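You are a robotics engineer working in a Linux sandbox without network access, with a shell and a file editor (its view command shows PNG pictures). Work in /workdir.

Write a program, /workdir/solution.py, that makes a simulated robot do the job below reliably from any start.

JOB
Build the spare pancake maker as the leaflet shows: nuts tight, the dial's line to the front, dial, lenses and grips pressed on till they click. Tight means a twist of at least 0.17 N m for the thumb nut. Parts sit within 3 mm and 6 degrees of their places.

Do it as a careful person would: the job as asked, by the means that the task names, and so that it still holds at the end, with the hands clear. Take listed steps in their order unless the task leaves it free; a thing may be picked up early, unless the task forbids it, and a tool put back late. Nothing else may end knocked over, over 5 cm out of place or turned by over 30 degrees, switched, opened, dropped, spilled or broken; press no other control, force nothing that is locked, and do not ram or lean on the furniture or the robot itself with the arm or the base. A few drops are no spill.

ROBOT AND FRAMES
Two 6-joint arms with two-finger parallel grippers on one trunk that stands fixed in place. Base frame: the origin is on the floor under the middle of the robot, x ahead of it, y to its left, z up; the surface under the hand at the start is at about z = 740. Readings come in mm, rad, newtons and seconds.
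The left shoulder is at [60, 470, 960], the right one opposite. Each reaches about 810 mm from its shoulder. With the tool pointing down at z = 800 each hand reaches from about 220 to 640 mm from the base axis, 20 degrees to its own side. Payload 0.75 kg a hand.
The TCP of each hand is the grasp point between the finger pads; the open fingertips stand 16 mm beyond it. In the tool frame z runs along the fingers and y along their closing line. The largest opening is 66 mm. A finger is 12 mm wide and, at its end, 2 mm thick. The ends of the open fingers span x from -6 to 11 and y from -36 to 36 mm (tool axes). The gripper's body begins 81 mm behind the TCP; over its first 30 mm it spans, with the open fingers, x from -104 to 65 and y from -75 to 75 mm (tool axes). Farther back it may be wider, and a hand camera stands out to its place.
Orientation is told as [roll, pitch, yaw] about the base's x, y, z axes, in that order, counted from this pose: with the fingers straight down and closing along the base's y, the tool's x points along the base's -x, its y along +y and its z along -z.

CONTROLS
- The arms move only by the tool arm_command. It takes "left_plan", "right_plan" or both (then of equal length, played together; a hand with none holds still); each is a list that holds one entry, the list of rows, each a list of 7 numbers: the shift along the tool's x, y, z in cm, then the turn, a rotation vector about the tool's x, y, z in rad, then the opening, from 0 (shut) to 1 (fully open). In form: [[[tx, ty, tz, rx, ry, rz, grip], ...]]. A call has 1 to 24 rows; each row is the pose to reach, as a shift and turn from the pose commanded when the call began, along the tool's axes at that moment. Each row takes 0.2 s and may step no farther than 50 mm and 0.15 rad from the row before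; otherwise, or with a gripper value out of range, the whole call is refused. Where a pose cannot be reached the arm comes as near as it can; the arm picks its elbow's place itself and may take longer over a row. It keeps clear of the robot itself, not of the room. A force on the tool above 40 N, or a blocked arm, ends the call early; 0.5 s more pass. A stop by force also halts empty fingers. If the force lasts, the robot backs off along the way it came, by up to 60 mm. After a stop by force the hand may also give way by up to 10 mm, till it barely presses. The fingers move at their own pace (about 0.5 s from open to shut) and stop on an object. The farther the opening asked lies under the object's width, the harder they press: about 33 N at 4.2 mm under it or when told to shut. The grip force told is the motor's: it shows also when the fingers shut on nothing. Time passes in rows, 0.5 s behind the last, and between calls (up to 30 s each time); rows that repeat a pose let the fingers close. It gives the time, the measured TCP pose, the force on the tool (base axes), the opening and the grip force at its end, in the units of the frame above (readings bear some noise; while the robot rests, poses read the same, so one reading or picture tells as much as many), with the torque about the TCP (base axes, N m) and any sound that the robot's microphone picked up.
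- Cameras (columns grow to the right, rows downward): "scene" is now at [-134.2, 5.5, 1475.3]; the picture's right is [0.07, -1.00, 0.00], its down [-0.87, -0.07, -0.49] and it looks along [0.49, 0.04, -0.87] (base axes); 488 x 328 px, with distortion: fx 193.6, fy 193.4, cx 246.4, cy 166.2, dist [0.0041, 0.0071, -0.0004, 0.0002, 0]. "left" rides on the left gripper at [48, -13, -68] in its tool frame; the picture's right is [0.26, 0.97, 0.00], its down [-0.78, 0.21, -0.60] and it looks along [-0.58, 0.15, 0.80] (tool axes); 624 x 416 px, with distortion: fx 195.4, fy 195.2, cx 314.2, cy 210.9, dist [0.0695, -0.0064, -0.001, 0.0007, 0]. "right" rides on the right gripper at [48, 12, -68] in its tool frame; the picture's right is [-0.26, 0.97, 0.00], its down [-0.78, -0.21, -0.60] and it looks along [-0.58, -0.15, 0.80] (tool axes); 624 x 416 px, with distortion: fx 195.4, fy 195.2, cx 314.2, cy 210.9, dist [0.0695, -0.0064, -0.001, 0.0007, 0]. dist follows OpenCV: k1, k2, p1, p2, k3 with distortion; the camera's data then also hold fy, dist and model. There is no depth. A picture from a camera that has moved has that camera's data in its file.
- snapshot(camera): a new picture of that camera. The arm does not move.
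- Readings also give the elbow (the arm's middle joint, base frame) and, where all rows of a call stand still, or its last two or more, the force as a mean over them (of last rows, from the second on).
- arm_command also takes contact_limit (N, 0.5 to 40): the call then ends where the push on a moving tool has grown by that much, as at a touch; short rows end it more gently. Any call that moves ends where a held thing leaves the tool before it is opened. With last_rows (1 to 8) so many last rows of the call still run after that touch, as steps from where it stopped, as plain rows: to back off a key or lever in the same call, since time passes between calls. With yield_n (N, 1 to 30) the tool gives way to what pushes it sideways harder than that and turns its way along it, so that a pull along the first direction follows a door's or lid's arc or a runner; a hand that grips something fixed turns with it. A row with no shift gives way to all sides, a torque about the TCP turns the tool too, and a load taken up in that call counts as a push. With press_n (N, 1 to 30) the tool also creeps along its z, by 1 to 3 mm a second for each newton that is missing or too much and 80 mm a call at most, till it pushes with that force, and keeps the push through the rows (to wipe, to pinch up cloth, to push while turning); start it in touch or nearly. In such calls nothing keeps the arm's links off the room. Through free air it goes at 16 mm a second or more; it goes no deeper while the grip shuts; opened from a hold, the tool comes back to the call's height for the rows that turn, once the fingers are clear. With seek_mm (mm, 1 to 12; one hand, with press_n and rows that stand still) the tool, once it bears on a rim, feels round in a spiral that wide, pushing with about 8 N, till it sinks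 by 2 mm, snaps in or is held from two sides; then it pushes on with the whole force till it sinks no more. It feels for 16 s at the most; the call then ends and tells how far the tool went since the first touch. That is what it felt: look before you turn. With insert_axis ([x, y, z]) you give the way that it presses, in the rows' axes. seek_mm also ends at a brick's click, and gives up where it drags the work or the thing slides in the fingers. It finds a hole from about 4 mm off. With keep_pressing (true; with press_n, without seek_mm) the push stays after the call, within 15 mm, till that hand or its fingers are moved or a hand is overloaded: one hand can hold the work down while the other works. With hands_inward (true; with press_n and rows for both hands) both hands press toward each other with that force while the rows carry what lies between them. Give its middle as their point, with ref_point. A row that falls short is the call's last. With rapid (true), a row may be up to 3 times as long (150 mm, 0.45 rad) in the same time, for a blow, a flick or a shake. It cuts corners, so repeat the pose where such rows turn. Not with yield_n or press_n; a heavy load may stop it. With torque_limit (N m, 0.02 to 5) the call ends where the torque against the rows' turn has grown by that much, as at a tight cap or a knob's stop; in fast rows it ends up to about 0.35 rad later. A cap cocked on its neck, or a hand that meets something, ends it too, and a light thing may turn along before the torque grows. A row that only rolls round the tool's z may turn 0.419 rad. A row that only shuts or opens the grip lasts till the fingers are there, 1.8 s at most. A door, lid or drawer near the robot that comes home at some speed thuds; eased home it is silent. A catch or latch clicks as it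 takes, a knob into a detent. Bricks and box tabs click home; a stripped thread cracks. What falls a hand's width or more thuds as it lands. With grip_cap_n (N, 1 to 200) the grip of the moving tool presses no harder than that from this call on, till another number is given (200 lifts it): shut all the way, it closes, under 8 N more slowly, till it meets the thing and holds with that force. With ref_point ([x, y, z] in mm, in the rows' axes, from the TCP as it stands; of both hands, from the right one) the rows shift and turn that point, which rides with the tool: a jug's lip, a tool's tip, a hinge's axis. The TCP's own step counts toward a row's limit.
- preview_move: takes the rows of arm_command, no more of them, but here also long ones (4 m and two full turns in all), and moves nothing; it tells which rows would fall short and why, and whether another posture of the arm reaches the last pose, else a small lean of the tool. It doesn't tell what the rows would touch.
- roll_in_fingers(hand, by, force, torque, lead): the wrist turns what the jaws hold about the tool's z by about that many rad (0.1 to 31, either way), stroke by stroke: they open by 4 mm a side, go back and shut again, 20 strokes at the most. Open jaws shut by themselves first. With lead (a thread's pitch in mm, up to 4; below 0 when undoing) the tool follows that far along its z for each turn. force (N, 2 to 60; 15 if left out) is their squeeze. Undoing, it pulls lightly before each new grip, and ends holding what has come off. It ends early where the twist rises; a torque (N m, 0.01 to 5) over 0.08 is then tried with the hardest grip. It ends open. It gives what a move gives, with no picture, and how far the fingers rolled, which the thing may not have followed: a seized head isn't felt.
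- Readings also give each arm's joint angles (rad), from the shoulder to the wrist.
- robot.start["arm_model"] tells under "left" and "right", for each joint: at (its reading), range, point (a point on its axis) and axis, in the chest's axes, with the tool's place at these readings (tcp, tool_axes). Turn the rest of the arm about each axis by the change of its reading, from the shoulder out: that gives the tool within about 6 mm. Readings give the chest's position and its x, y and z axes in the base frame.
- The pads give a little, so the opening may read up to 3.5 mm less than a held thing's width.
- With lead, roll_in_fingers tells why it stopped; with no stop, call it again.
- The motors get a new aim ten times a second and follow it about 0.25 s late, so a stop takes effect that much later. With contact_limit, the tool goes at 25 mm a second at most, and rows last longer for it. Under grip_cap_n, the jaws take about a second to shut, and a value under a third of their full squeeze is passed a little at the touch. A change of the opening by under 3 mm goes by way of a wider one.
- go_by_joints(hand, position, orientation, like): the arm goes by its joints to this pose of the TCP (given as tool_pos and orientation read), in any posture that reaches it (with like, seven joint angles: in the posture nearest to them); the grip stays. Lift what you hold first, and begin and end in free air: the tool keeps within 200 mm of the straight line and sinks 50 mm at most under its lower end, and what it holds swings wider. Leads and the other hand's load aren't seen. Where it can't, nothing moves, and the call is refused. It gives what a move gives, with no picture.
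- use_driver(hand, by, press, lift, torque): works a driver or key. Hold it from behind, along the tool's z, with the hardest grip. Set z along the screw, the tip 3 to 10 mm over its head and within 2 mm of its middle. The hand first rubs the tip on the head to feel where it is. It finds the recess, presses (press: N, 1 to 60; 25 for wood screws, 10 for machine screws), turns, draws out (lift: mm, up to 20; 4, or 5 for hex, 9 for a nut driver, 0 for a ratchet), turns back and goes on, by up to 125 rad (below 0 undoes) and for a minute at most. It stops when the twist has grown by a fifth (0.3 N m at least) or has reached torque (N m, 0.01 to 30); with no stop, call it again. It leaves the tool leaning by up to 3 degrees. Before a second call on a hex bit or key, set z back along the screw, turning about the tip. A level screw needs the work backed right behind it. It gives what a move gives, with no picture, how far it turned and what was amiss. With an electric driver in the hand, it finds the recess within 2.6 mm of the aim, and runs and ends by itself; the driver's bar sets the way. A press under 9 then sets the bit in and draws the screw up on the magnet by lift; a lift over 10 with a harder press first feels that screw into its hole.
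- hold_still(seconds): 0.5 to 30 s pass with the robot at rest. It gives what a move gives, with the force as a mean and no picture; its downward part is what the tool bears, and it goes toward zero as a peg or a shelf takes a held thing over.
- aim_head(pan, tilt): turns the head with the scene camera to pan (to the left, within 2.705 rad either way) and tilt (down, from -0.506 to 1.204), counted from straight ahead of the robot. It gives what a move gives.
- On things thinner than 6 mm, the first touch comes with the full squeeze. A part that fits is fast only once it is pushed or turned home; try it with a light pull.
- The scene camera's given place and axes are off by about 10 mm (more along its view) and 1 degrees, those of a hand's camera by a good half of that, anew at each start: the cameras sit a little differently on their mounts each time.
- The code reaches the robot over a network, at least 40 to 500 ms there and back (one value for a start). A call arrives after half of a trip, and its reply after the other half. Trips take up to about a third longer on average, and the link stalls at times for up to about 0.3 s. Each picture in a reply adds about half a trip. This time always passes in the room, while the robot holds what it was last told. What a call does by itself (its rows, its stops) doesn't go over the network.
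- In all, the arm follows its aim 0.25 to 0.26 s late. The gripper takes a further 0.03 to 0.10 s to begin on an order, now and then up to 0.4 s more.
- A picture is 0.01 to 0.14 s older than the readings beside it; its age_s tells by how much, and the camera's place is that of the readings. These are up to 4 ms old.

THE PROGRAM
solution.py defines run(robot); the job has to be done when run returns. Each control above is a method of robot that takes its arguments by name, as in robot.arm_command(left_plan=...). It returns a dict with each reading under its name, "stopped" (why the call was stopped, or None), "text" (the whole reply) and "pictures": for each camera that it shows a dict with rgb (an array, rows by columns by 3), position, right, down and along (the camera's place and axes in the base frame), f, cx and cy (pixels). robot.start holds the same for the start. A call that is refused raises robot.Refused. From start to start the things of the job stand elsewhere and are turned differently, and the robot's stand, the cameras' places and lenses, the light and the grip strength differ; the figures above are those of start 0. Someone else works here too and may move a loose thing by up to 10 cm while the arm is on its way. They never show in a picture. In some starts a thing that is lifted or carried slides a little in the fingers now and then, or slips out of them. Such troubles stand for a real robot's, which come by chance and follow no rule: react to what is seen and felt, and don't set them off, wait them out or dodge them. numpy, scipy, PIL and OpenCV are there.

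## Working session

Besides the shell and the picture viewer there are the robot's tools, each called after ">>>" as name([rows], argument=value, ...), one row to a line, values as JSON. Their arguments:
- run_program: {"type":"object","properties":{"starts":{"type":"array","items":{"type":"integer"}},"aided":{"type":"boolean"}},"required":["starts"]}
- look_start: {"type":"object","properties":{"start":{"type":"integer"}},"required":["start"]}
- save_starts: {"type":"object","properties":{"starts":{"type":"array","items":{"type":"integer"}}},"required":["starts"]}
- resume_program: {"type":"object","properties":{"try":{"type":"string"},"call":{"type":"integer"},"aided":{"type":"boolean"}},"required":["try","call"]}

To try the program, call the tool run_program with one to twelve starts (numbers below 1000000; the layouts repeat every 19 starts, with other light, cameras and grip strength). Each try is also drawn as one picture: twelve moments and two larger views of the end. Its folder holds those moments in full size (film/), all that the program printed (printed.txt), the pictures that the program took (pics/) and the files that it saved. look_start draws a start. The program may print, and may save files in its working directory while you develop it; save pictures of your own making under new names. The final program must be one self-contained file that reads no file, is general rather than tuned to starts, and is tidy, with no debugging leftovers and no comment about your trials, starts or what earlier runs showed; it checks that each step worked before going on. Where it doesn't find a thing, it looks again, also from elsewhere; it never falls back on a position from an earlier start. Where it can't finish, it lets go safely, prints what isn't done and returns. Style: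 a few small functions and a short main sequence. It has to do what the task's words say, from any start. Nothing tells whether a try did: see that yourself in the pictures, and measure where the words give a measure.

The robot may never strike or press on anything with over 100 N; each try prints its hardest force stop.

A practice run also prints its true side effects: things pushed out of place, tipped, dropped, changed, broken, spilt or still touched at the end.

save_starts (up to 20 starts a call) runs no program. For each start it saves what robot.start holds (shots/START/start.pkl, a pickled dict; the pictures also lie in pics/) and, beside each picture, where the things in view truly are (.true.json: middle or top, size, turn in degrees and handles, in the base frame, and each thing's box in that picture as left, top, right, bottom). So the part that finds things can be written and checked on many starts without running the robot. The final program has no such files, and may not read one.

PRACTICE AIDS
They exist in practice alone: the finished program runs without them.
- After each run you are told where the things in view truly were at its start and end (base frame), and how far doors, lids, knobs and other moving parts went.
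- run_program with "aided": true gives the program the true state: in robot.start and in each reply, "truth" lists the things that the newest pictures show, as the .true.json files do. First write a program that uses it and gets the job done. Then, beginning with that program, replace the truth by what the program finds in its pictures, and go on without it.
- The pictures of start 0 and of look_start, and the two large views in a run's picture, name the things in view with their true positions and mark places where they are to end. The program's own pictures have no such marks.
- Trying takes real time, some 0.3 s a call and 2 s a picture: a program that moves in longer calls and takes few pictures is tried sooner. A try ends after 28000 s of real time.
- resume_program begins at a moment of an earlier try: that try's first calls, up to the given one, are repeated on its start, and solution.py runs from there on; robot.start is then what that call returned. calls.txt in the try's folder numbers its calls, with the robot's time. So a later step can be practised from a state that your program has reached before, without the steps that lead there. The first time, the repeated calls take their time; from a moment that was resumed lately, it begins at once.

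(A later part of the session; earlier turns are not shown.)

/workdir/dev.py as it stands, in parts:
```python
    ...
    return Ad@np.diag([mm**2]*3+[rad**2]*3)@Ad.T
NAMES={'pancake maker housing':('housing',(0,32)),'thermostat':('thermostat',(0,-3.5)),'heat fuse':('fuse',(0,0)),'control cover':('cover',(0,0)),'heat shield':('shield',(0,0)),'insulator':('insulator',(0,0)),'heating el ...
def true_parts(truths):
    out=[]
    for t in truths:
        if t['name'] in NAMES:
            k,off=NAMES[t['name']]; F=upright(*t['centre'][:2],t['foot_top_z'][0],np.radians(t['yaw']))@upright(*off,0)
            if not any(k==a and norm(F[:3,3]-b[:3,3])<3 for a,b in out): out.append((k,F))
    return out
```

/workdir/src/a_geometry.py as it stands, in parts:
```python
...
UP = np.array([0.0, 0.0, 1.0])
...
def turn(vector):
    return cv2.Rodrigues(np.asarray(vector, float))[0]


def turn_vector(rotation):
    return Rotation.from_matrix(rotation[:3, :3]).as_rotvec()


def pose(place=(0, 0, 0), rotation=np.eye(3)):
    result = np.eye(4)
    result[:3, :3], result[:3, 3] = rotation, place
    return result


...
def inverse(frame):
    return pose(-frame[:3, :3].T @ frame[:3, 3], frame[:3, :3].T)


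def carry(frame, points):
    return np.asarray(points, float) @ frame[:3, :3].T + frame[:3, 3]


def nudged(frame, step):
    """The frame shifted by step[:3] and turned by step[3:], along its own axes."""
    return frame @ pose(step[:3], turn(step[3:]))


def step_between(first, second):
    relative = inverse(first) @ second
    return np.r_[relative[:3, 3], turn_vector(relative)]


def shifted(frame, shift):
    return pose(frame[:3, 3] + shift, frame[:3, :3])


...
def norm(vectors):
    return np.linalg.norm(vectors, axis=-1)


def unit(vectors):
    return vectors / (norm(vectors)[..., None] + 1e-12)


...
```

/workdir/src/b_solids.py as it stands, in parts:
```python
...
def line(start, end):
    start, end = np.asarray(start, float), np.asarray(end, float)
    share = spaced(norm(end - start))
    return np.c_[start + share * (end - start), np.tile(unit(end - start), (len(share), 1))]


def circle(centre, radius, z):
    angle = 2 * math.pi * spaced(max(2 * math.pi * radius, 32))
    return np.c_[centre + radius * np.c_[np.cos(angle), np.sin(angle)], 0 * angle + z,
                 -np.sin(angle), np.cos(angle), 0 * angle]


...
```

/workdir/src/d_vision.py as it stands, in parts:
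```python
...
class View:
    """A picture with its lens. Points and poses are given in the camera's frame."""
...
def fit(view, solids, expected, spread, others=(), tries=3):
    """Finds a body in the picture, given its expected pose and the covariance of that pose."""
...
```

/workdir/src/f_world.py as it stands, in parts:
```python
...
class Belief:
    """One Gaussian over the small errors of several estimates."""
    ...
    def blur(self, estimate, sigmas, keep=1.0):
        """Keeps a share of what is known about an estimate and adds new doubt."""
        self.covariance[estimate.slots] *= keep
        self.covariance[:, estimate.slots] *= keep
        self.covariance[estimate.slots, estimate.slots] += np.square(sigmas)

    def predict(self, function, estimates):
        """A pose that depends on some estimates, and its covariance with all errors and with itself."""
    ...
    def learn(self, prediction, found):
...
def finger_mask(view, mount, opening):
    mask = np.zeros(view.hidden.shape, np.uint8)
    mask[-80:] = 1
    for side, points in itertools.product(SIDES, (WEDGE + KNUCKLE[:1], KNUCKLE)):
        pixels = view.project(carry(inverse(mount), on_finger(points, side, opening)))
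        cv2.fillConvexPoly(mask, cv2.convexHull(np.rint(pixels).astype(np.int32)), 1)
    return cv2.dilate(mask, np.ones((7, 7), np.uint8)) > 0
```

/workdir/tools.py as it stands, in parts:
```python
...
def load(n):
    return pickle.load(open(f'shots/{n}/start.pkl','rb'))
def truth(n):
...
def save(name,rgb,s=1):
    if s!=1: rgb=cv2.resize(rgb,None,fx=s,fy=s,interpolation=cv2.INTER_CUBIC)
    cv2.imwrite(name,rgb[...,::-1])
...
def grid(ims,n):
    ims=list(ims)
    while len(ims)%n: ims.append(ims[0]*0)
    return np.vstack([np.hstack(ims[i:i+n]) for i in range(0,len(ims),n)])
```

```bash
cd /workdir; cat x/data.py; cat x/servo.py; cat tools.py; cat runs/009_start0/calls.txt | head -20; python - <<'E'
import pickle
L=pickle.load(open('/workdir/runs/009_start0/log.pkl','rb'))
e=L[6]
print(e.keys()); print(e['read'].keys()); print(e['read'].get('text'))
for t in e['truth'][:6]: print(t)
print({k:(v if k!='rgb' else v.shape) for k,v in e['pic'].items()})
E
```

```text
import pickle, time
def run(robot):
    t0=time.time(); LOG=[]; SV=[]
    rng=np.random.default_rng(int(abs(robot.start['pictures']['scene']['position'][0])*100))
    arms={s:Arm(robot,s) for s in('left','right')}
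    def go(a,T): return a.play(a.path(joint_angles(a.side,T)))
    def snap(a,tag):
        r=robot.snapshot(camera=a.side)
        LOG.append(dict(tag=tag,h=a.side,read={k:v for k,v in a.reply.items() if k not in('pictures','truth')},pic=r['pictures'][a.side],truth=r['truth'],aim=a.aim.copy()))
    def park(a): go(a,hand_pose(a.side,(200,470*(1 if a.side=='left' else -1)*1.25,1000),0.7*(1 if a.side=='left' else -1)))
    def settle(a,T,K,B):
        goal=joint_angles(a.side,T); rec=[]
        a.play(a.path(goal+FRICTION*B*np.tanh((goal-a.joints)/0.003)))
        for k in range(5):
            rec.append((a.reply['t'],joint_angles(a.side,a.aim),a.joints.copy(),a.read.copy()))
            a.play([goal+np.clip(K*(goal-a.joints),-FRICTION*B,FRICTION*B)]*2)
        rec.append((a.reply['t'],joint_angles(a.side,a.aim),a.joints.copy(),a.read.copy()))
        SV.append(dict(h=a.side,T=T,K=K,B=B,rec=rec))
    for a in arms.values(): park(a)
    r=robot.snapshot(camera='scene'); LOG.append(dict(tag='scene',h='scene',pic=r['pictures']['scene'],truth=r['truth']))
    for side,a in arms.items():
        s=1 if side=='left' else -1
        go(a,hand_pose(side,(330,s*330,960),0))
        for g in (0,0.3,0.6,1.0):
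            a.grip=g; a.play([joint_angles(side,a.aim)]*4); snap(a,'finger')
        P=[(330,80,960,0,0),(450,130,900,-1.7,0),(520,380,900,-2.4,0),(600,250,900,-2.9,0.3),(330,200,880,1.2,0),(450,0,900,-0.5,0.2)]
        while len(P)<15:
            p=(rng.uniform(280,620),rng.uniform(-50,450),rng.uniform(830,900),rng.uniform(-3.1,2),rng.choice([0,0,0.15,0.3]))
            if reachable(side,hand_pose(side,(p[0],s*p[1],p[2]),s*p[3],p[4])): P.append(p)
        for k,p in enumerate(P):
            T=hand_pose(side,(p[0],s*p[1],p[2]),s*p[3],p[4])
            if not reachable(side,T): print('skip',p); continue
            if k>=11:
                go(a,shifted(T,rng.normal(0,6,3))); settle(a,T,*[(5,1.0),(3,1.0),(8,0.8),(5,1.3)][k-11])
            else: a.play(a.path(joint_angles(side,T))+[joint_angles(side,T)]*2)
            snap(a,'view')
        park(a)
    pickle.dump(LOG,open('log.pkl','wb')); pickle.dump(SV,open('sv.pkl','wb')); print('wall',time.time()-t0)

import pickle, time
def run(robot):
    t0=time.time(); SV=[]
    rng=np.random.default_rng(1)
    arms={s:Arm(robot,s) for s in('left','right')}
    def go(a,T,n=0):
        q=joint_angles(a.side,T); w=a.play(a.path(q)+[q]*n)
        if w: print('STOP',w,a.read[:3,3],a.force)
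    def rc(a): return (a.reply['t'],joint_angles(a.side,a.aim),a.joints.copy(),a.read.copy(),a.force.copy())
    for side,a in arms.items():
        s=1 if side=='left' else -1
        t=a.reply['t']; a.jump(joint_angles(side,hand_pose(side,(350,s*420,960),0))); print('jump',a.reply['t']-t,a.reply['stopped'],[l for l in a.reply['text'].split('\n') if not l.startswith(('left_','right_','t:','chest','head'))],(joint_angles(side,a.aim)-a.joints).round(3))
    for side,a in arms.items():
        s=1 if side=='left' else -1
        for k in range(12):
            p=[(390,30,830,-1.0,0),(320,250,830,0.5,0),(420,-20,830,-2,0.15)][k%3]
            T=hand_pose(side,(p[0],s*p[1],p[2]),s*p[3],p[4]); goal=joint_angles(side,T)
            go(a,shifted(T,rng.normal(0,8,3)+(0,0,30)),2); rec=[rc(a)]; mode=k//3
            if mode in(0,1):
                a.play(a.path(goal+FRICTION*np.tanh((goal-a.joints)/0.003))); rec.append(rc(a))
                for i in range(5):
                    a.play([goal+np.clip((4,2)[mode]*(goal-a.joints),-FRICTION*1.3,FRICTION*1.3)]*2); rec.append(rc(a))
            else:
                go(a,T,1); rec.append(rc(a)); bias=np.zeros(6)
                for i in range(3):
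                    A=np.linspace(1.8,0.6,(6,10)[mode-2])
                    a.play([goal+bias+FRICTION*amp*(-1)**j for j,amp in enumerate(A) for _ in range((2,1)[mode-2])]+[goal+bias]); rec.append(rc(a)); bias+=goal-a.joints
                a.note(robot.hold_still(seconds=3)); rec.append(rc(a))
            SV.append(dict(h=side,T=T,mode=mode,rec=rec))
        t=a.reply['t']; a.jump(joint_angles(side,a.aim)); print('null jump',a.reply['t']-t,(joint_angles(side,a.aim)-a.joints).round(3))
        go(a,hand_pose(side,(350,s*420,960),0))
    pickle.dump(SV,open('sv.pkl','wb')); print('wall',time.time()-t0)
import pickle, json, numpy as np, cv2, glob, os
def load(n):
    return pickle.load(open(f'shots/{n}/start.pkl','rb'))
def truth(n):
    d={}
    out=[]
    for c in ['scene','left','right']:
        for t in json.load(open(f'shots/{n}/pics/000_{c}.true.json'))['things']:
            k=(t['name'],tuple(t['centre']))
            if k not in d:
                d[k]=t; out.append(t)
    return out
def save(name,rgb,s=1):
    if s!=1: rgb=cv2.resize(rgb,None,fx=s,fy=s,interpolation=cv2.INTER_CUBIC)
    cv2.imwrite(name,rgb[...,::-1])
def proj(pic,P):
    P=np.atleast_2d(P)-pic['position']; c=P@np.array([pic['right'],pic['down'],pic['along']]).T
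    x,y=c[:,0]/c[:,2],c[:,1]/c[:,2]; k1,k2,p1,p2,k3=pic['dist']; r=x*x+y*y; d=1+k1*r+k2*r*r
    return np.c_[pic['f']*(x*d+2*p1*x*y+p2*(r+2*x*x))+pic['cx'],pic['fy']*(y*d+p1*(r+2*y*y)+2*p2*x*y)+pic['cy']]
def crop(pic,P,w,s):
    u=proj(pic,P)[0]
    return cv2.resize(cv2.getRectSubPix(pic['rgb'],(w,w),(float(round(u[0])),float(round(u[1]))))[::-1,::-1],None,fx=s,fy=s,interpolation=cv2.INTER_CUBIC)
def grid(ims,n):
    ims=list(ims)
    while len(ims)%n: ims.append(ims[0]*0)
    return np.vstack([np.hstack(ims[i:i+n]) for i in range(0,len(ims),n)])
1 4.2 s arm_command
2 7.3 s arm_command
3 7.4 s snapshot
4 9.8 s arm_command
5 11.6 s arm_command
6 11.6 s snapshot
7 13.2 s arm_command
8 13.3 s snapshot
9 14.9 s arm_command
10 14.9 s snapshot
11 16.5 s arm_command
12 16.6 s snapshot
13 18.8 s arm_command
14 18.8 s snapshot
15 22.2 s arm_command
16 22.3 s snapshot
17 24.5 s arm_command
18 24.5 s snapshot
19 26.5 s arm_command
20 26.6 s snapshot
dict_keys(['tag', 'h', 'read', 'pic', 'truth', 'aim'])
dict_keys(['stopped', 'text', 't', 'left_tool_pos', 'left_orientation', 'left_ft_force', 'left_mean force', 'left_wrist_torque', 'left_opening', 'left_grip_force', 'left_joint angles', 'left_elbow', 'right_tool_pos', 'right_orientation', 'right_ft_force', 'right_mean force', 'right_wrist_torque', 'right_opening', 'right_grip_force', 'right_joint angles', 'right_elbow', "left joints allow a turn about the tool's z of", 'chest position', 'chest axes', 'head pan, tilt'])
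t: 22.2
left_tool_pos: [447.0, 129.0, 901.6]
left_orientation: [-0.007, -0.005, -1.695]
left_ft_force: [-7.8, 6.2, -0.3]
left_mean force: [-7.38, 5.99, -0.89]
left_wrist_torque: [0.06, -0.05, 0.03]
left_opening: 65.9
left_grip_force: 0.0
left_joint angles: [0.719, 0.627, 0.0, 1.169, 0.009, 1.351, -0.977]
left_elbow: [229.0, 321.9, 1168.0]
right_tool_pos: [198.9, -584.7, 996.1]
right_orientation: [0.023, 0.008, -0.698]
right_ft_force: [2.5, -1.6, 1.3]
right_mean force: [1.95, -1.32, 0.37]
right_wrist_torque: [0.04, 0.01, 0.05]
right_opening: 65.9
right_grip_force: 0.1
right_joint angles: [-0.714, -0.578, 0.0, 2.309, 0.023, 1.421, -0.021]
right_elbow: [-26.0, -395.0, 1244.0]
left joints allow a turn about the tool's z of: [1.92, -4.014]
chest position: [-0.0, 0.1, 960.1]
chest axes: [[1.0, 0.0, 0.0], [0.0, 1.0, 0.0], [0.0, 0.0, 1.0]]
head pan, tilt: [0.075, 1.063]
{'name': 'pancake maker housing', 'centre': [508.0, -20.0, 769.0], 'size': [191.0, 254.0, 58.0], 'yaw': -80.0, 'tilt': 0, 'foot_top_z': [740.0, 798.0]}
{'name': 'thermostat', 'centre': [377.0, 190.0, 760.0], 'size': [34.0, 31.0, 40.0], 'yaw': -145.0, 'tilt': 0, 'foot_top_z': [740.0, 780.0]}
{'name': 'heat fuse', 'centre': [557.0, 317.0, 748.0], 'size': [14.0, 26.0, 16.0], 'yaw': -18.0, 'tilt': 0, 'foot_top_z': [740.0, 756.0]}
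{'name': 'control cover', 'centre': [313.0, 360.0, 758.0], 'size': [106.0, 54.0, 36.0], 'yaw': 109.0, 'tilt': 0, 'foot_top_z': [740.0, 776.0]}
{'name': 'heat shield', 'centre': [543.0, 201.0, 752.0], 'size': [144.0, 144.0, 25.0], 'yaw': -102.0, 'tilt': 0, 'foot_top_z': [740.0, 765.0]}
{'name': 'insulator', 'centre': [464.0, -252.0, 753.0], 'size': [34.0, 34.0, 27.0], 'yaw': 27.0, 'tilt': 0, 'foot_top_z': [740.0, 767.0]}
{'position': array([439.9, 178.9, 970.2]), 'right': array([ 0.9911,  0.1329, -0.0074]), 'down': array([ 0.1108, -0.7932,  0.5989]), 'along': array([ 0.0736, -0.5944, -0.8008]), 'f': 195.4, 'cx': 314.2, 'cy': 210.9, 'fy': 195.2, 'dist': array([ 0.0695, -0.0064, -0.001 ,  0.0007,  0.    ]), 'model': 'radial', 'age_s': 0.095, 'rgb': (416, 624, 3)}
```

View /workdir/start0/pics/000_scene.png

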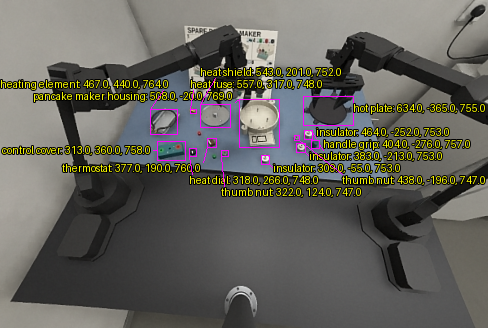

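```bash
cd /workdir; cat > t13.py <<'E'
from dev import *
ims=[]
R={'housing':95,'fuse':14,'thermostat':22,'shield':72,'insulator':17,'element':62,'plate':95,'dial':14,'red lens':8,'green lens':8,'nut':12,'grip':13}
C={'housing':(200,190,120),'fuse':(230,190,0),'thermostat':(140,70,30),'cover':(0,140,140),'shield':(130,130,130),'insulator':(255,120,200),'element':(60,0,120),'plate':(0,0,0),'dial':(0,0,0),'red lens':(255,0,0),'green lens':(0,190,0),'nut':(90,90,255),'grip':(0,140,140)}
s=0.36
def P(p): return (int((620-p[1])*s),int((780-p[0])*s))
for n in range(19):
    im=np.full((int(600*s),int(1200*s),3),255,np.uint8)
    for y in(470,-470): cv2.circle(im,P((60,y)),int(590*s),(200,200,200),1)
    for x in range(200,800,100): cv2.line(im,P((x,620)),P((x,600)),(0,0,0))
    cv2.circle(im,P((400,-10)),int(95*s),(255,200,200),1)
    tp=true_parts(truth(n))
    for k,F in tp:
        if k in('housing','cover'):
            w,d,c=(115,79,-119.5) if k=='housing' else (106,54,0)
            cv2.polylines(im,[np.array([P(carry(F,(a*w/2,c+b*d/2,0))) for a,b in((-1,-1),(1,-1),(1,1),(-1,1))])],True,C[k],1)
        if k in R: cv2.circle(im,P(F[:3,3]),int(R[k]*s),C[k],-1 if R[k]<30 else 1)
        if k=='plate':
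            for p in PEGS: cv2.circle(im,P(carry(F,(*p,0))),3,(255,0,0),-1)
        if k=='element': cv2.line(im,P(F[:3,3]),P(carry(F,(0,-87,0))),C[k])
    cv2.putText(im,f'{n} ({len(tp)})',(3,12),0,0.4,(0,0,0)); cv2.rectangle(im,(0,0),(im.shape[1]-1,im.shape[0]-1),(0,0,0))
    ims.append(im)
save('v/a.png',grid(ims,4))
E
python t13.py; ls v
```

```text
a.png
b.png
c.png
m0.png
m1.png
m2.png
m3.png
```

View /workdir/v/a.png

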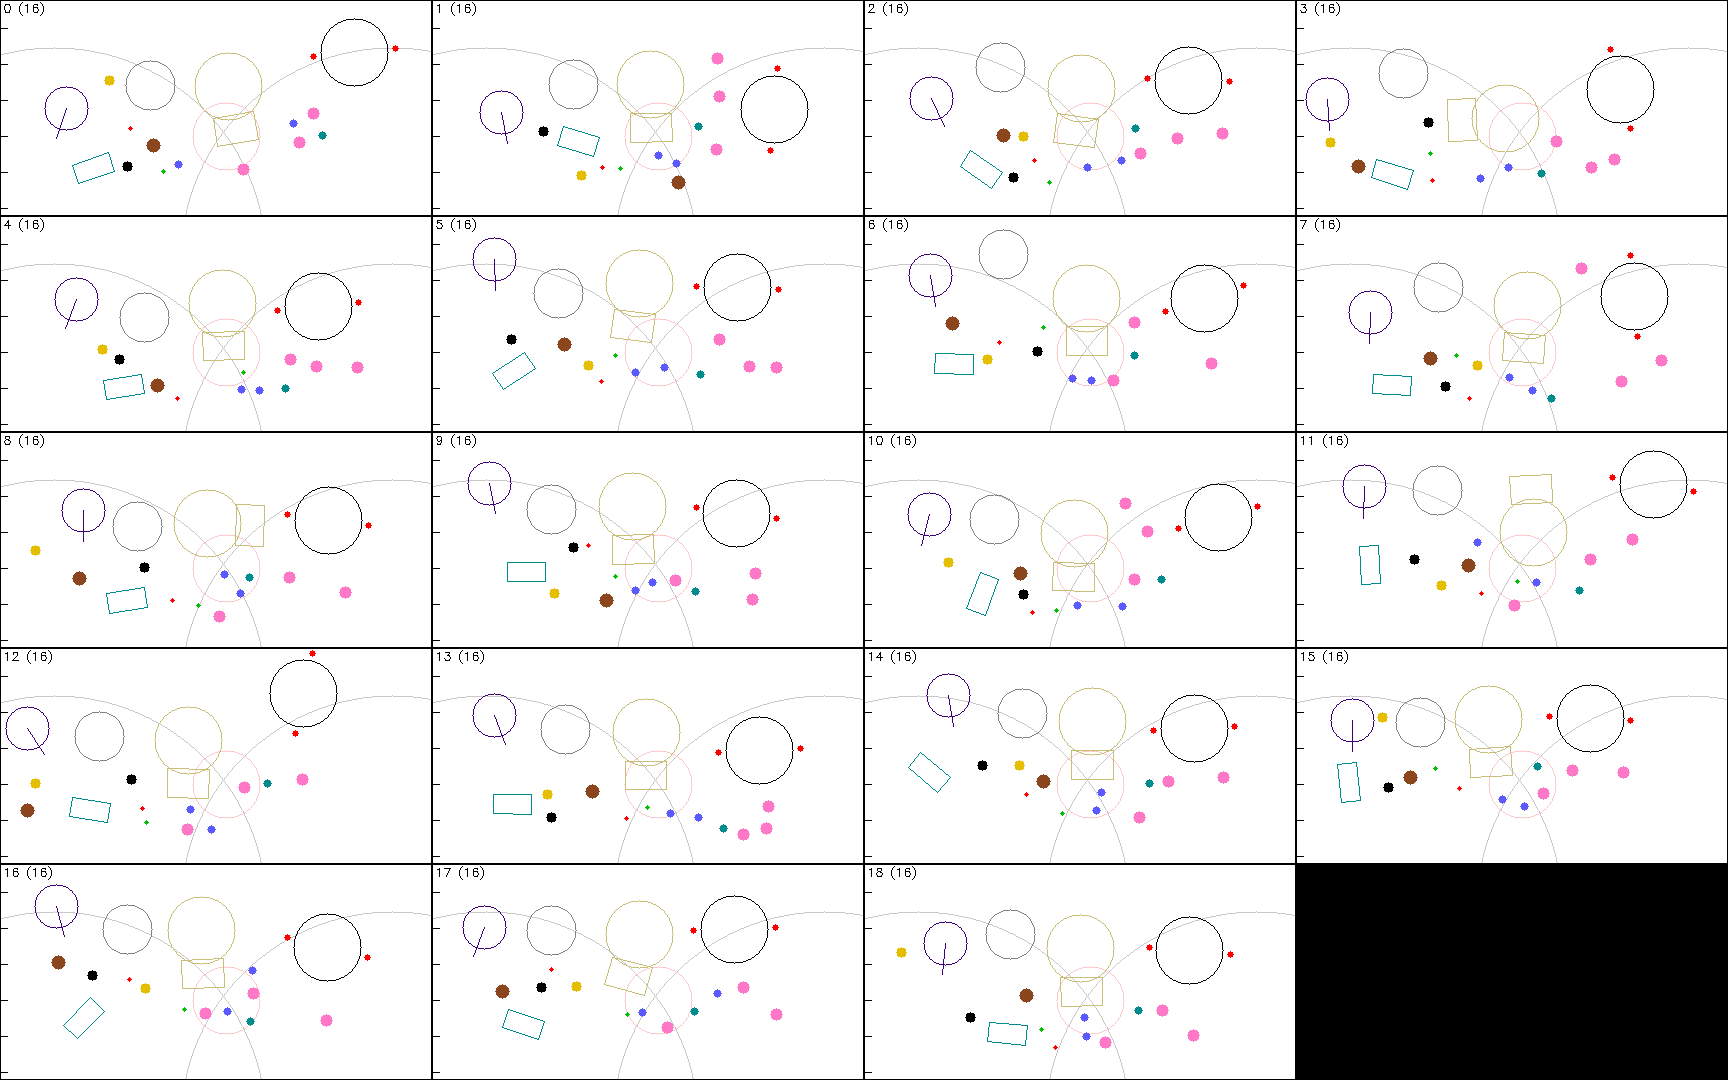

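```bash
cd /workdir; python - <<'E'
from dev import *
from collections import Counter
for n in (0,1,5):
    print(n,[(t['name'],t['centre'],t['size']) for t in truth(n) if t['name'] not in NAMES or 'grip' in t['name']])
print(Counter(t['name'] for n in range(19) for t in truth(n)))
E
cat runs/009_start0/printed.txt | tail -30 | cut -c1-400
```

```text
0 [('handle grip', [404.0, -276.0, 757.0], [26.0, 26.0, 34.0])]
1 [('handle grip', [429.0, -121.0, 757.0], [26.0, 26.0, 34.0])]
5 [('handle grip', [340.0, -127.0, 757.0], [26.0, 26.0, 34.0])]
Counter({'insulator': 57, 'thumb nut': 38, 'pancake maker housing': 19, 'thermostat': 19, 'heat fuse': 19, 'control cover': 19, 'heat shield': 19, 'heating element': 19, 'hot plate': 19, 'heat dial': 19, 'red lens': 19, 'green lens': 19, 'handle grip': 19})
wall 291.5185308456421
```

```bash
cd /workdir; python - <<'E'
from dev import *
ims=[]
for n in (0,1,5,7):
    L=pickle.load(open(f'runs/009_start{n}/log.pkl','rb'))
    ims.append(cv2.resize(L[0]['pic']['rgb'][60:200,110:400],None,fx=3,fy=3,interpolation=cv2.INTER_CUBIC))
    print(n,sorted({(t['name'],tuple(t['centre'])) for e in L for t in e['truth'] if t['name'] not in NAMES or 'grip' in t['name']}))
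save('v/a.png',grid(ims,2))
E
python -c "
import json;d=json.load(open('/workdir/shots/0/pics/000_scene.true.json'));print(d.keys());[print(t) for t in d['things'] if 'grip' in t['name'] or 'nut' in t['name']]"
```

```text
0 [('element rest', (479.0, 436.0, 750.0)), ('handle grip', (280.0, -243.0, 757.0)), ('handle grip', (404.0, -276.0, 757.0)), ('leaflet', (767.0, 142.0, 873.0))]
1 [('handle grip', (429.0, -121.0, 757.0))]
5 [('handle grip', (340.0, -127.0, 757.0))]
7 [('handle grip', (272.0, -89.0, 757.0))]
dict_keys(['time_s', 'things'])
{'name': 'thumb nut', 'centre': [322.0, 124.0, 747.0], 'size': [24.0, 24.0, 15.0], 'yaw': 114.0, 'tilt': 0, 'foot_top_z': [740.0, 755.0], 'box': [221, 150, 228, 156]}
{'name': 'handle grip', 'centre': [404.0, -276.0, 757.0], 'size': [26.0, 26.0, 34.0], 'yaw': -100.0, 'tilt': 0, 'foot_top_z': [740.0, 774.0], 'box': [311, 140, 319, 148]}
{'name': 'thumb nut', 'centre': [438.0, -196.0, 747.0], 'size': [24.0, 24.0, 15.0], 'yaw': -64.0, 'tilt': 0, 'foot_top_z': [740.0, 755.0], 'box': [294, 135, 299, 140]}
```

View /workdir/v/a.png

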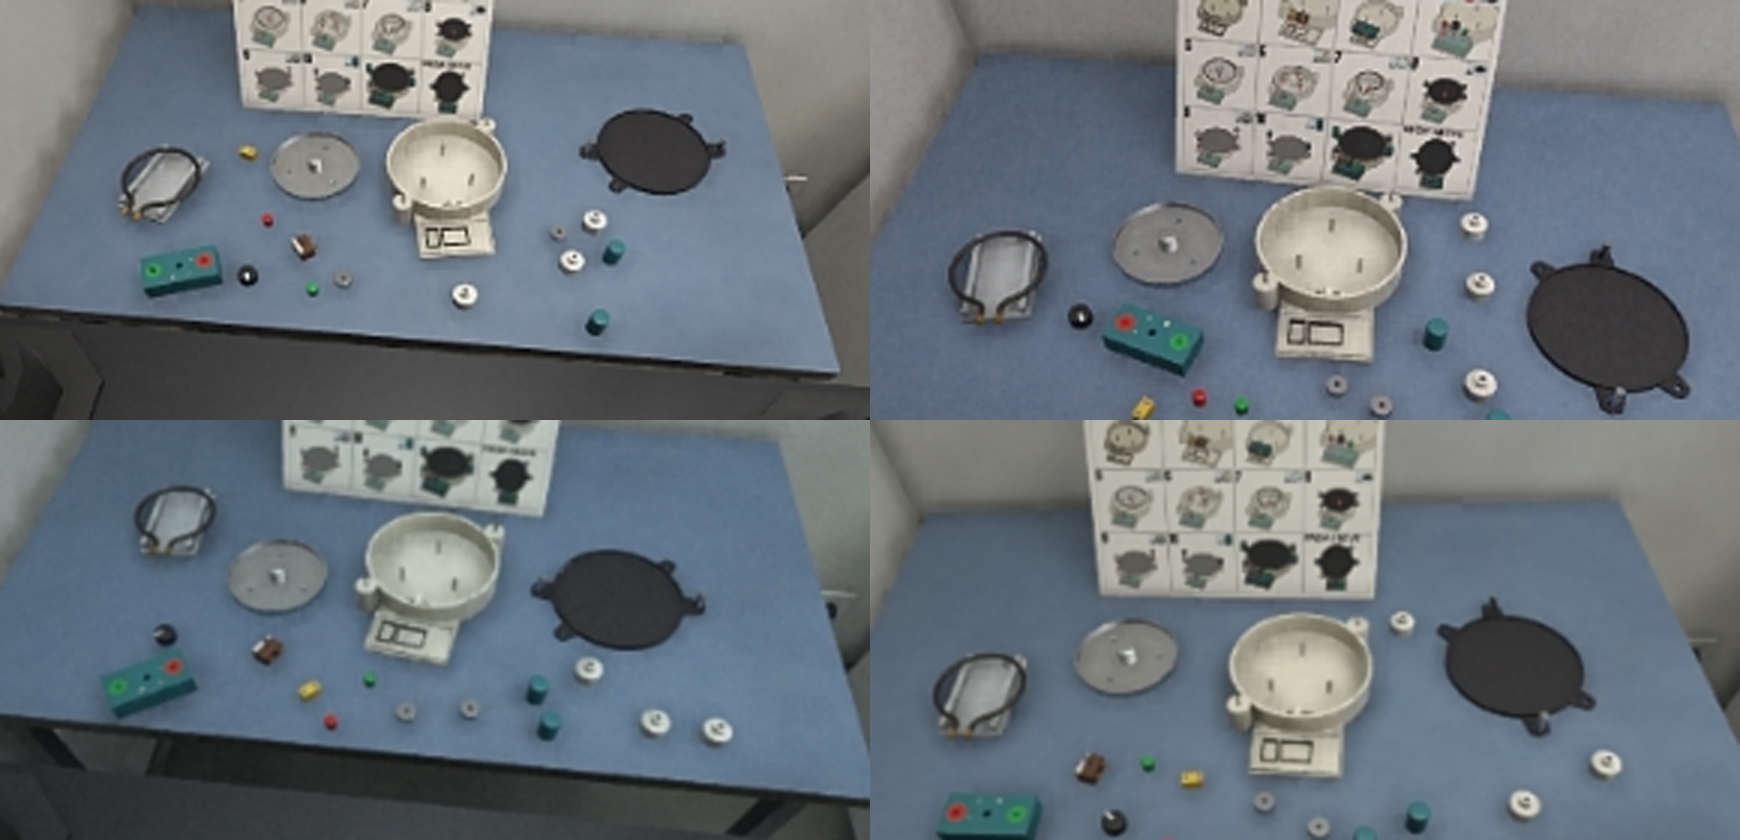

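```bash
cd /workdir
cat > src/e_arm.py <<'E'

# ---------------------------------------------------------------- the arm: kinematics and motion

SHOULDERS = {"left": np.array([60.0, 470.0, 960.0]), "right": np.array([60.0, -470.0, 960.0])}
UPPER_ARM, FOREARM, WRIST_TO_TOOL = np.array([60.0, 0.0, 300.0]), 300.0, 199.7
LOWEST = np.array([-2.9, -1.7, 0.42, -2.0, 0.35, -2.95])
HIGHEST = np.array([2.9, 1.15, 2.9, 2.0, 2.1, 2.95])
STIFFNESS = np.array([43, 265, 227, 10, 37, 10.4]) * 1000
FRICTION = np.array([5.0, 12.0, 10.0, 2.0, 2.5, 3.0]) / 1000
MIRROR = {"left": np.array([-1, 1, 1, -1, 1, -1]), "right": np.ones(6)}
DOWN = np.diag([-1.0, 1.0, -1.0])
FULL_OPENING = 66.0


def about_y(angle):
    return turn((0, angle, 0))


def about_z(angle):
    return turn((0, 0, angle))


def tool_pose(side, joints):
    upper = about_z(joints[0]) @ about_y(joints[1])
    fore = upper @ about_y(joints[2])
    tool = fore @ about_z(joints[3]) @ about_y(joints[4]) @ about_z(joints[5])
    return pose(SHOULDERS[side] + upper @ UPPER_ARM + fore[:, 2] * FOREARM + tool[:, 2] * WRIST_TO_TOOL, tool)


def joint_angles(side, tool):
    """The elbow-up posture for a tool pose. Beyond the reach the elbow comes out straight."""
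    wrist = tool[:3, 3] - tool[:3, 2] * WRIST_TO_TOOL - SHOULDERS[side]
    upper, crank = norm(UPPER_ARM), math.atan2(UPPER_ARM[0], UPPER_ARM[2])
    bend = math.acos(np.clip((wrist @ wrist - upper ** 2 - FOREARM ** 2) / (2 * upper * FOREARM), -1, 1))
    swing = math.atan2(wrist[1], wrist[0])
    lift = math.atan2(norm(wrist[:2]), wrist[2]) - math.atan2(FOREARM * math.sin(bend), upper + FOREARM * math.cos(bend))
    hand = (about_z(swing) @ about_y(lift + bend)).T @ tool[:3, :3]
    return np.array([swing, lift - crank, bend + crank, math.atan2(hand[1, 2], hand[0, 2]),
                     math.acos(np.clip(hand[2, 2], -1, 1)), math.atan2(hand[2, 1], -hand[2, 0])])


def jacobian(side, joints, point):
    """How a point of the tool shifts, and how the tool turns, with each joint; in the base's axes."""
    tool, moved = tool_pose(side, joints), [tool_pose(side, joints + step) for step in 1e-5 * np.eye(6)]
    return np.array([np.r_[carry(other, point) - carry(tool, point), turn_vector(other[:3, :3] @ tool[:3, :3].T)]
                     for other in moved]).T / 1e-5


def own_sag(joints):
    """How far the command must lead each joint to bear the arm's weight."""
    reach = 60 * math.cos(joints[1]) + 300 * math.sin(joints[1]) + 300 * math.sin(joints[1] + joints[2])
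    return np.array([0, -4e-5 * reach, -0.011 * math.sin(joints[1] + joints[2]), 0, 0, 0])


def hand_pose(side, place, yaw, lean=0.0):
    """Fingers down, turned by yaw, their tips leaning away from the shoulder."""
    outward = unit(np.r_[np.asarray(place, float)[:2] - SHOULDERS[side][:2], 0])
    return pose(place, turn(lean * np.cross(outward, UP)) @ about_z(yaw) @ DOWN)


class Arm:
    """Moves one arm in terms of its joint readings."""

    def __init__(self, robot, side):
        self.robot, self.side, self.grip, self.sounds = robot, side, 1.0, []
        self.note(robot.start)
        self.aim, self.bias = self.joints, np.zeros(6)

    def note(self, reply):
        spin = Rotation.from_euler("xyz", reply[self.side + "_orientation"]).as_matrix()
        self.reply, self.opening = reply, reply[self.side + "_opening"]
        self.joints = joint_angles(self.side, pose(reply[self.side + "_tool_pos"], spin @ DOWN))

    def play(self, postures, **options):
        """Commands one row per posture. Returns why the arm stopped, if it did."""
        for first in range(0, len(postures), 24):
            start, chunk = tool_pose(self.side, self.aim), postures[first:first + 24]
            rows = [[*(step_between(start, tool_pose(self.side, joints)) / (10, 10, 10, 1, 1, 1)).tolist(), self.grip]
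                    for joints in chunk]
            self.note(self.robot.arm_command(**{self.side + "_plan": [rows]}, **options))
            self.aim = chunk[-1]
            if self.reply["stopped"] or "out of reach" in self.reply["text"]:
                self.aim = self.joints
                return self.reply["stopped"] or "out of reach"
        return None

    def rows(self, corners, pace=1.0):
        """Postures from the commanded one on through the corners, no farther apart than a row may step."""
        corners = np.array([self.aim, *np.clip(corners, LOWEST - 0.05, HIGHEST + 0.05)])
        fine = np.vstack([corners[:1]] + [np.linspace(a, b, 5)[1:] for a, b in zip(corners, corners[1:])])
        tools = [tool_pose(self.side, joints) for joints in fine]
        steps = np.array([step_between(a, b) for a, b in zip(tools, tools[1:])])
        clock = np.r_[0, np.cumsum(np.maximum(norm(steps[:, :3]) / 44, norm(steps[:, 3:]) / 0.135) / pace + 1e-6)]
        ticks = np.linspace(0, clock[-1], int(clock[-1]) + 2)[1:]
        return list(np.array([np.interp(ticks, clock, column) for column in fine.T]).T)

    def jump(self, joints):
        """Goes to a posture in free air. Afterwards the commanded pose is known, whatever it was before."""
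        tool, like = tool_pose(self.side, joints), np.insert(joints * MIRROR[self.side], 2, 0.0)
        spin = Rotation.from_matrix(tool[:3, :3] @ DOWN).as_euler("xyz")
        self.note(self.robot.go_by_joints(hand=self.side, position=tool[:3, 3].tolist(), orientation=spin.tolist(),
                                          like=like.tolist()))
        self.aim = joints

    def set_opening(self, width):
        self.grip = float(np.clip(width / FULL_OPENING, 0, 1))
        self.play([self.aim] * 3)

    def balanced(self, joints):
        """The command that holds a posture."""
        return joints + own_sag(joints) + self.bias

    def give(self, force, point):
        """How far the command must lead the joints for a point of the tool to push with that force."""
        return jacobian(self.side, self.joints, point)[:3].T @ force / STIFFNESS

    def step(self, goal, moving, learn=True, pace=0.5):
        """Drives the chosen joints through their friction to the goal, then lets the command come to rest."""
        pushed = self.balanced(goal) + np.sign(goal - self.joints) * FRICTION * moving
        self.play(self.rows([pushed], pace) + [pushed] * 2 + [self.balanced(goal)])
        if learn:
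            self.bias += np.clip(goal - self.joints, -FRICTION, FRICTION) * moving * 0.8
E
cat > src/g_hand.py <<'E'

# ---------------------------------------------------------------- a hand with its camera, and the parts that it sees

WOBBLE = np.array([0.6, 0.6, 0.9, 0.003, 0.003, 0.0015])
PINCH = np.array([1.0, 0.0, 10.0])


@dataclass(eq=False)
class Part:
    """A part whose place is known relative to its carrier: the table (None), a hand or another part."""
    kind: str
    place: Estimate
    carrier: object = None

    def frame(self):
        return self.carrier.frame() @ self.place.value if self.carrier else self.place.value

    def estimates(self):
        return [self.place] + (self.carrier.estimates() if self.carrier else [])


class Hand(Arm):
    """An arm that knows how wrong its readings are, and so moves in terms of true poses."""

    def __init__(self, robot, side, belief):
        super().__init__(robot, side)
        self.belief, self.looked_from, self.view = belief, self.joints, None
        self.told_mount = inverse(tool_pose(side, self.joints)) @ View(robot.start["pictures"][side]).told
        self.offsets = belief.add(np.zeros(6), [0.04] * 6)
        self.stand = belief.add(np.eye(4), (3, 2, 2, 0, 0, 0))
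        self.wobble = belief.add(np.zeros(6), WOBBLE)
        self.mount = belief.add(self.told_mount, (4, 4, 7, 0.007, 0.007, 0.007))

    def frame(self):
        return nudged(self.stand.value @ tool_pose(self.side, self.joints + self.offsets.value), self.wobble.value)

    def camera(self):
        return self.frame() @ self.mount.value

    def estimates(self):
        return [self.offsets, self.stand, self.wobble]

    def posture(self, tool):
        bare = inverse(self.stand.value) @ tool @ inverse(nudged(np.eye(4), self.wobble.value))
        return joint_angles(self.side, bare) - self.offsets.value

    def look(self):
        self.view = View(self.robot.snapshot(camera=self.side)["pictures"][self.side])
        self.view.hidden = finger_mask(self.view, self.mount.value, self.opening)
        self.joints = joint_angles(self.side, self.view.told @ inverse(self.told_mount))
        keep = 0.98 * math.exp(-norm(self.joints - self.looked_from) / 0.5)
        self.belief.blur(self.wobble, WOBBLE * math.sqrt(1 - keep ** 2), keep)
        self.wobble.value, self.looked_from = self.wobble.value * keep, self.joints
        return self.view

    def travel(self, tool, height, pace=1.0):
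        """Goes up to the height, across and down to the pose."""
        here = self.frame()
        start, end = (self.posture(shifted(frame, UP * max(height - frame[2, 3], 0))) for frame in (here, tool))
        route = []
        for joints in np.linspace(start, end, 8):
            frame = tool_pose(self.side, joints + self.offsets.value)
            route.append(self.posture(shifted(frame, UP * max(height - frame[2, 3], 0))))
        route += [self.posture(tool)]
        self.bias *= 0.5
        return self.play(self.rows([self.balanced(joints) for joints in route], pace))

    def miss(self, tool, point):
        """How far a point of the tool, and its heading, are from where they would be at that pose."""
        here = self.frame()
        return np.r_[carry(tool, point) - carry(here, point), turn_vector(tool[:3, :3] @ here[:3, :3].T)]

    def correct(self, tool, point, learn=True):
        """One step to a pose. Small errors of the sticky shoulder and elbow are made up for by the wrist."""
        change, miss = self.posture(tool) - self.joints, self.miss(tool, point)
        slopes = jacobian(self.side, self.joints + self.offsets.value, point)
        change[:3] *= np.abs(change[:3]) > (0.004, 0.0015, 0.006)
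        left = self.miss(tool, point) - slopes[:, :3] @ change[:3]
        if np.abs(change).max() < 0.03:
            change[3:] = np.linalg.solve(slopes[[0, 1, 5], 3:], left[[0, 1, 5]])
        self.step(self.joints + change, np.abs(change) > 0.0005, learn)

    def settle(self, tool, point=PINCH, within=(1.0, 1.0), tries=5):
        """Steps to a pose till the point is within so many mm, sideways and in height."""
        for _ in range(tries):
            miss = self.miss(tool, point)
            if norm(miss[:2]) < within[0] and abs(miss[2]) < within[1] and norm(miss[3:]) < 0.025:
                return True
            self.correct(tool, point)
        return False


class Bench:
    """Both hands and all the parts."""

    def __init__(self, robot):
        self.robot, self.belief, self.parts = robot, Belief(), []
        self.hands = [Hand(robot, side, self.belief) for side in SHOULDERS]

    def add(self, kind, frame, sigmas):
        self.parts.append(Part(kind, self.belief.add(frame, sigmas)))
        return self.parts[-1]

    def hand_over(self, part, carrier, place, sigmas):
        part.carrier, part.place.value = carrier, place
        self.belief.blur(part.place, sigmas, 0)

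    def see(self, hand, part, tries=3, least=0.5):
        """Matches a part to the hand's last picture and learns from it. Returns whether it was there."""
        prediction = self.belief.predict(lambda: inverse(hand.camera()) @ part.frame(),
                                         list({id(e): e for e in [hand.mount, *hand.estimates(), *part.estimates()]}.values()))
        others = [(MODELS[other.kind], inverse(hand.camera()) @ other.frame()) for other in self.parts
                  if other is not part and norm(other.frame()[:2, 3] - part.frame()[:2, 3]) < 200]
        found = fit(hand.view, MODELS[part.kind], prediction[0], prediction[2], others, tries)
        self.last = (part, prediction, found)
        if found.quality < least or found.edges < 15:
            return False
        self.belief.learn(prediction, found)
        return True

    def find_fingers(self, hand, pictures):
        """Finds how the camera sits on the hand from the fingers in the mean of several pictures."""
        view = View(dict(pictures[0], rgb=np.mean([picture["rgb"] for picture in pictures], 0)))
        prediction = self.belief.predict(lambda: inverse(hand.mount.value), [hand.mount])
        found = fit(view, MODELS["fingers"], prediction[0], prediction[2], tries=6)
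        self.belief.learn(prediction, found)
        return found.quality
E
sed -n 1,12p runs/010_start0/printed.txt | cut -c1-300; python - <<'E'
import pickle
s=pickle.load(open('/workdir/shots/0/start.pkl','rb')); print(s.keys()); print(s['pictures'].keys()); print(s['text'][-600:])
E
```

```text
dict_keys(['stopped', 'text', 't', 'left_tool_pos', 'left_orientation', 'left_ft_force', 'left_wrist_torque', 'left_opening', 'left_grip_force', 'left_joint angles', 'left_elbow', 'right_tool_pos', 'right_orientation', 'right_ft_force', 'right_wrist_torque', 'right_opening', 'right_grip_force', 'right_joint angles', 'right_elbow', 'chest position', 'chest axes', 'head pan, tilt', 'pictures', 'arm_model'])
dict_keys(['scene', 'right', 'left'])
orque: [0.02, -0.02, -0.02]
left_opening: 65.9
left_grip_force: 0.1
left_joint angles: [0.941, 0.461, 0.0, 1.059, 0.002, 1.646, 0.937]
left_elbow: [170.0, 318.9, 1202.0]
right_tool_pos: [390.9, -233.8, 1003.2]
right_orientation: [-0.012, 0.017, 0.002]
right_ft_force: [-0.7, 0.3, 0.1]
right_wrist_torque: [-0.05, 0.03, 0.03]
right_opening: 65.9
right_grip_force: 0.1
right_joint angles: [0.62, 0.183, 0.0, 1.525, 0.002, 1.454, 0.616]
right_elbow: [152.1, -403.9, 1244.1]
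chest position: [-0.0, 0.2, 960.0]
chest axes: [[1.0, 0.0, 0.0], [0.0, 1.0, 0.0], [0.0, 0.0, 1.0]]
head pan, tilt: [0.075, 1.063]sed: can't read runs/010_start0/printed.txt: No such file or directory
```

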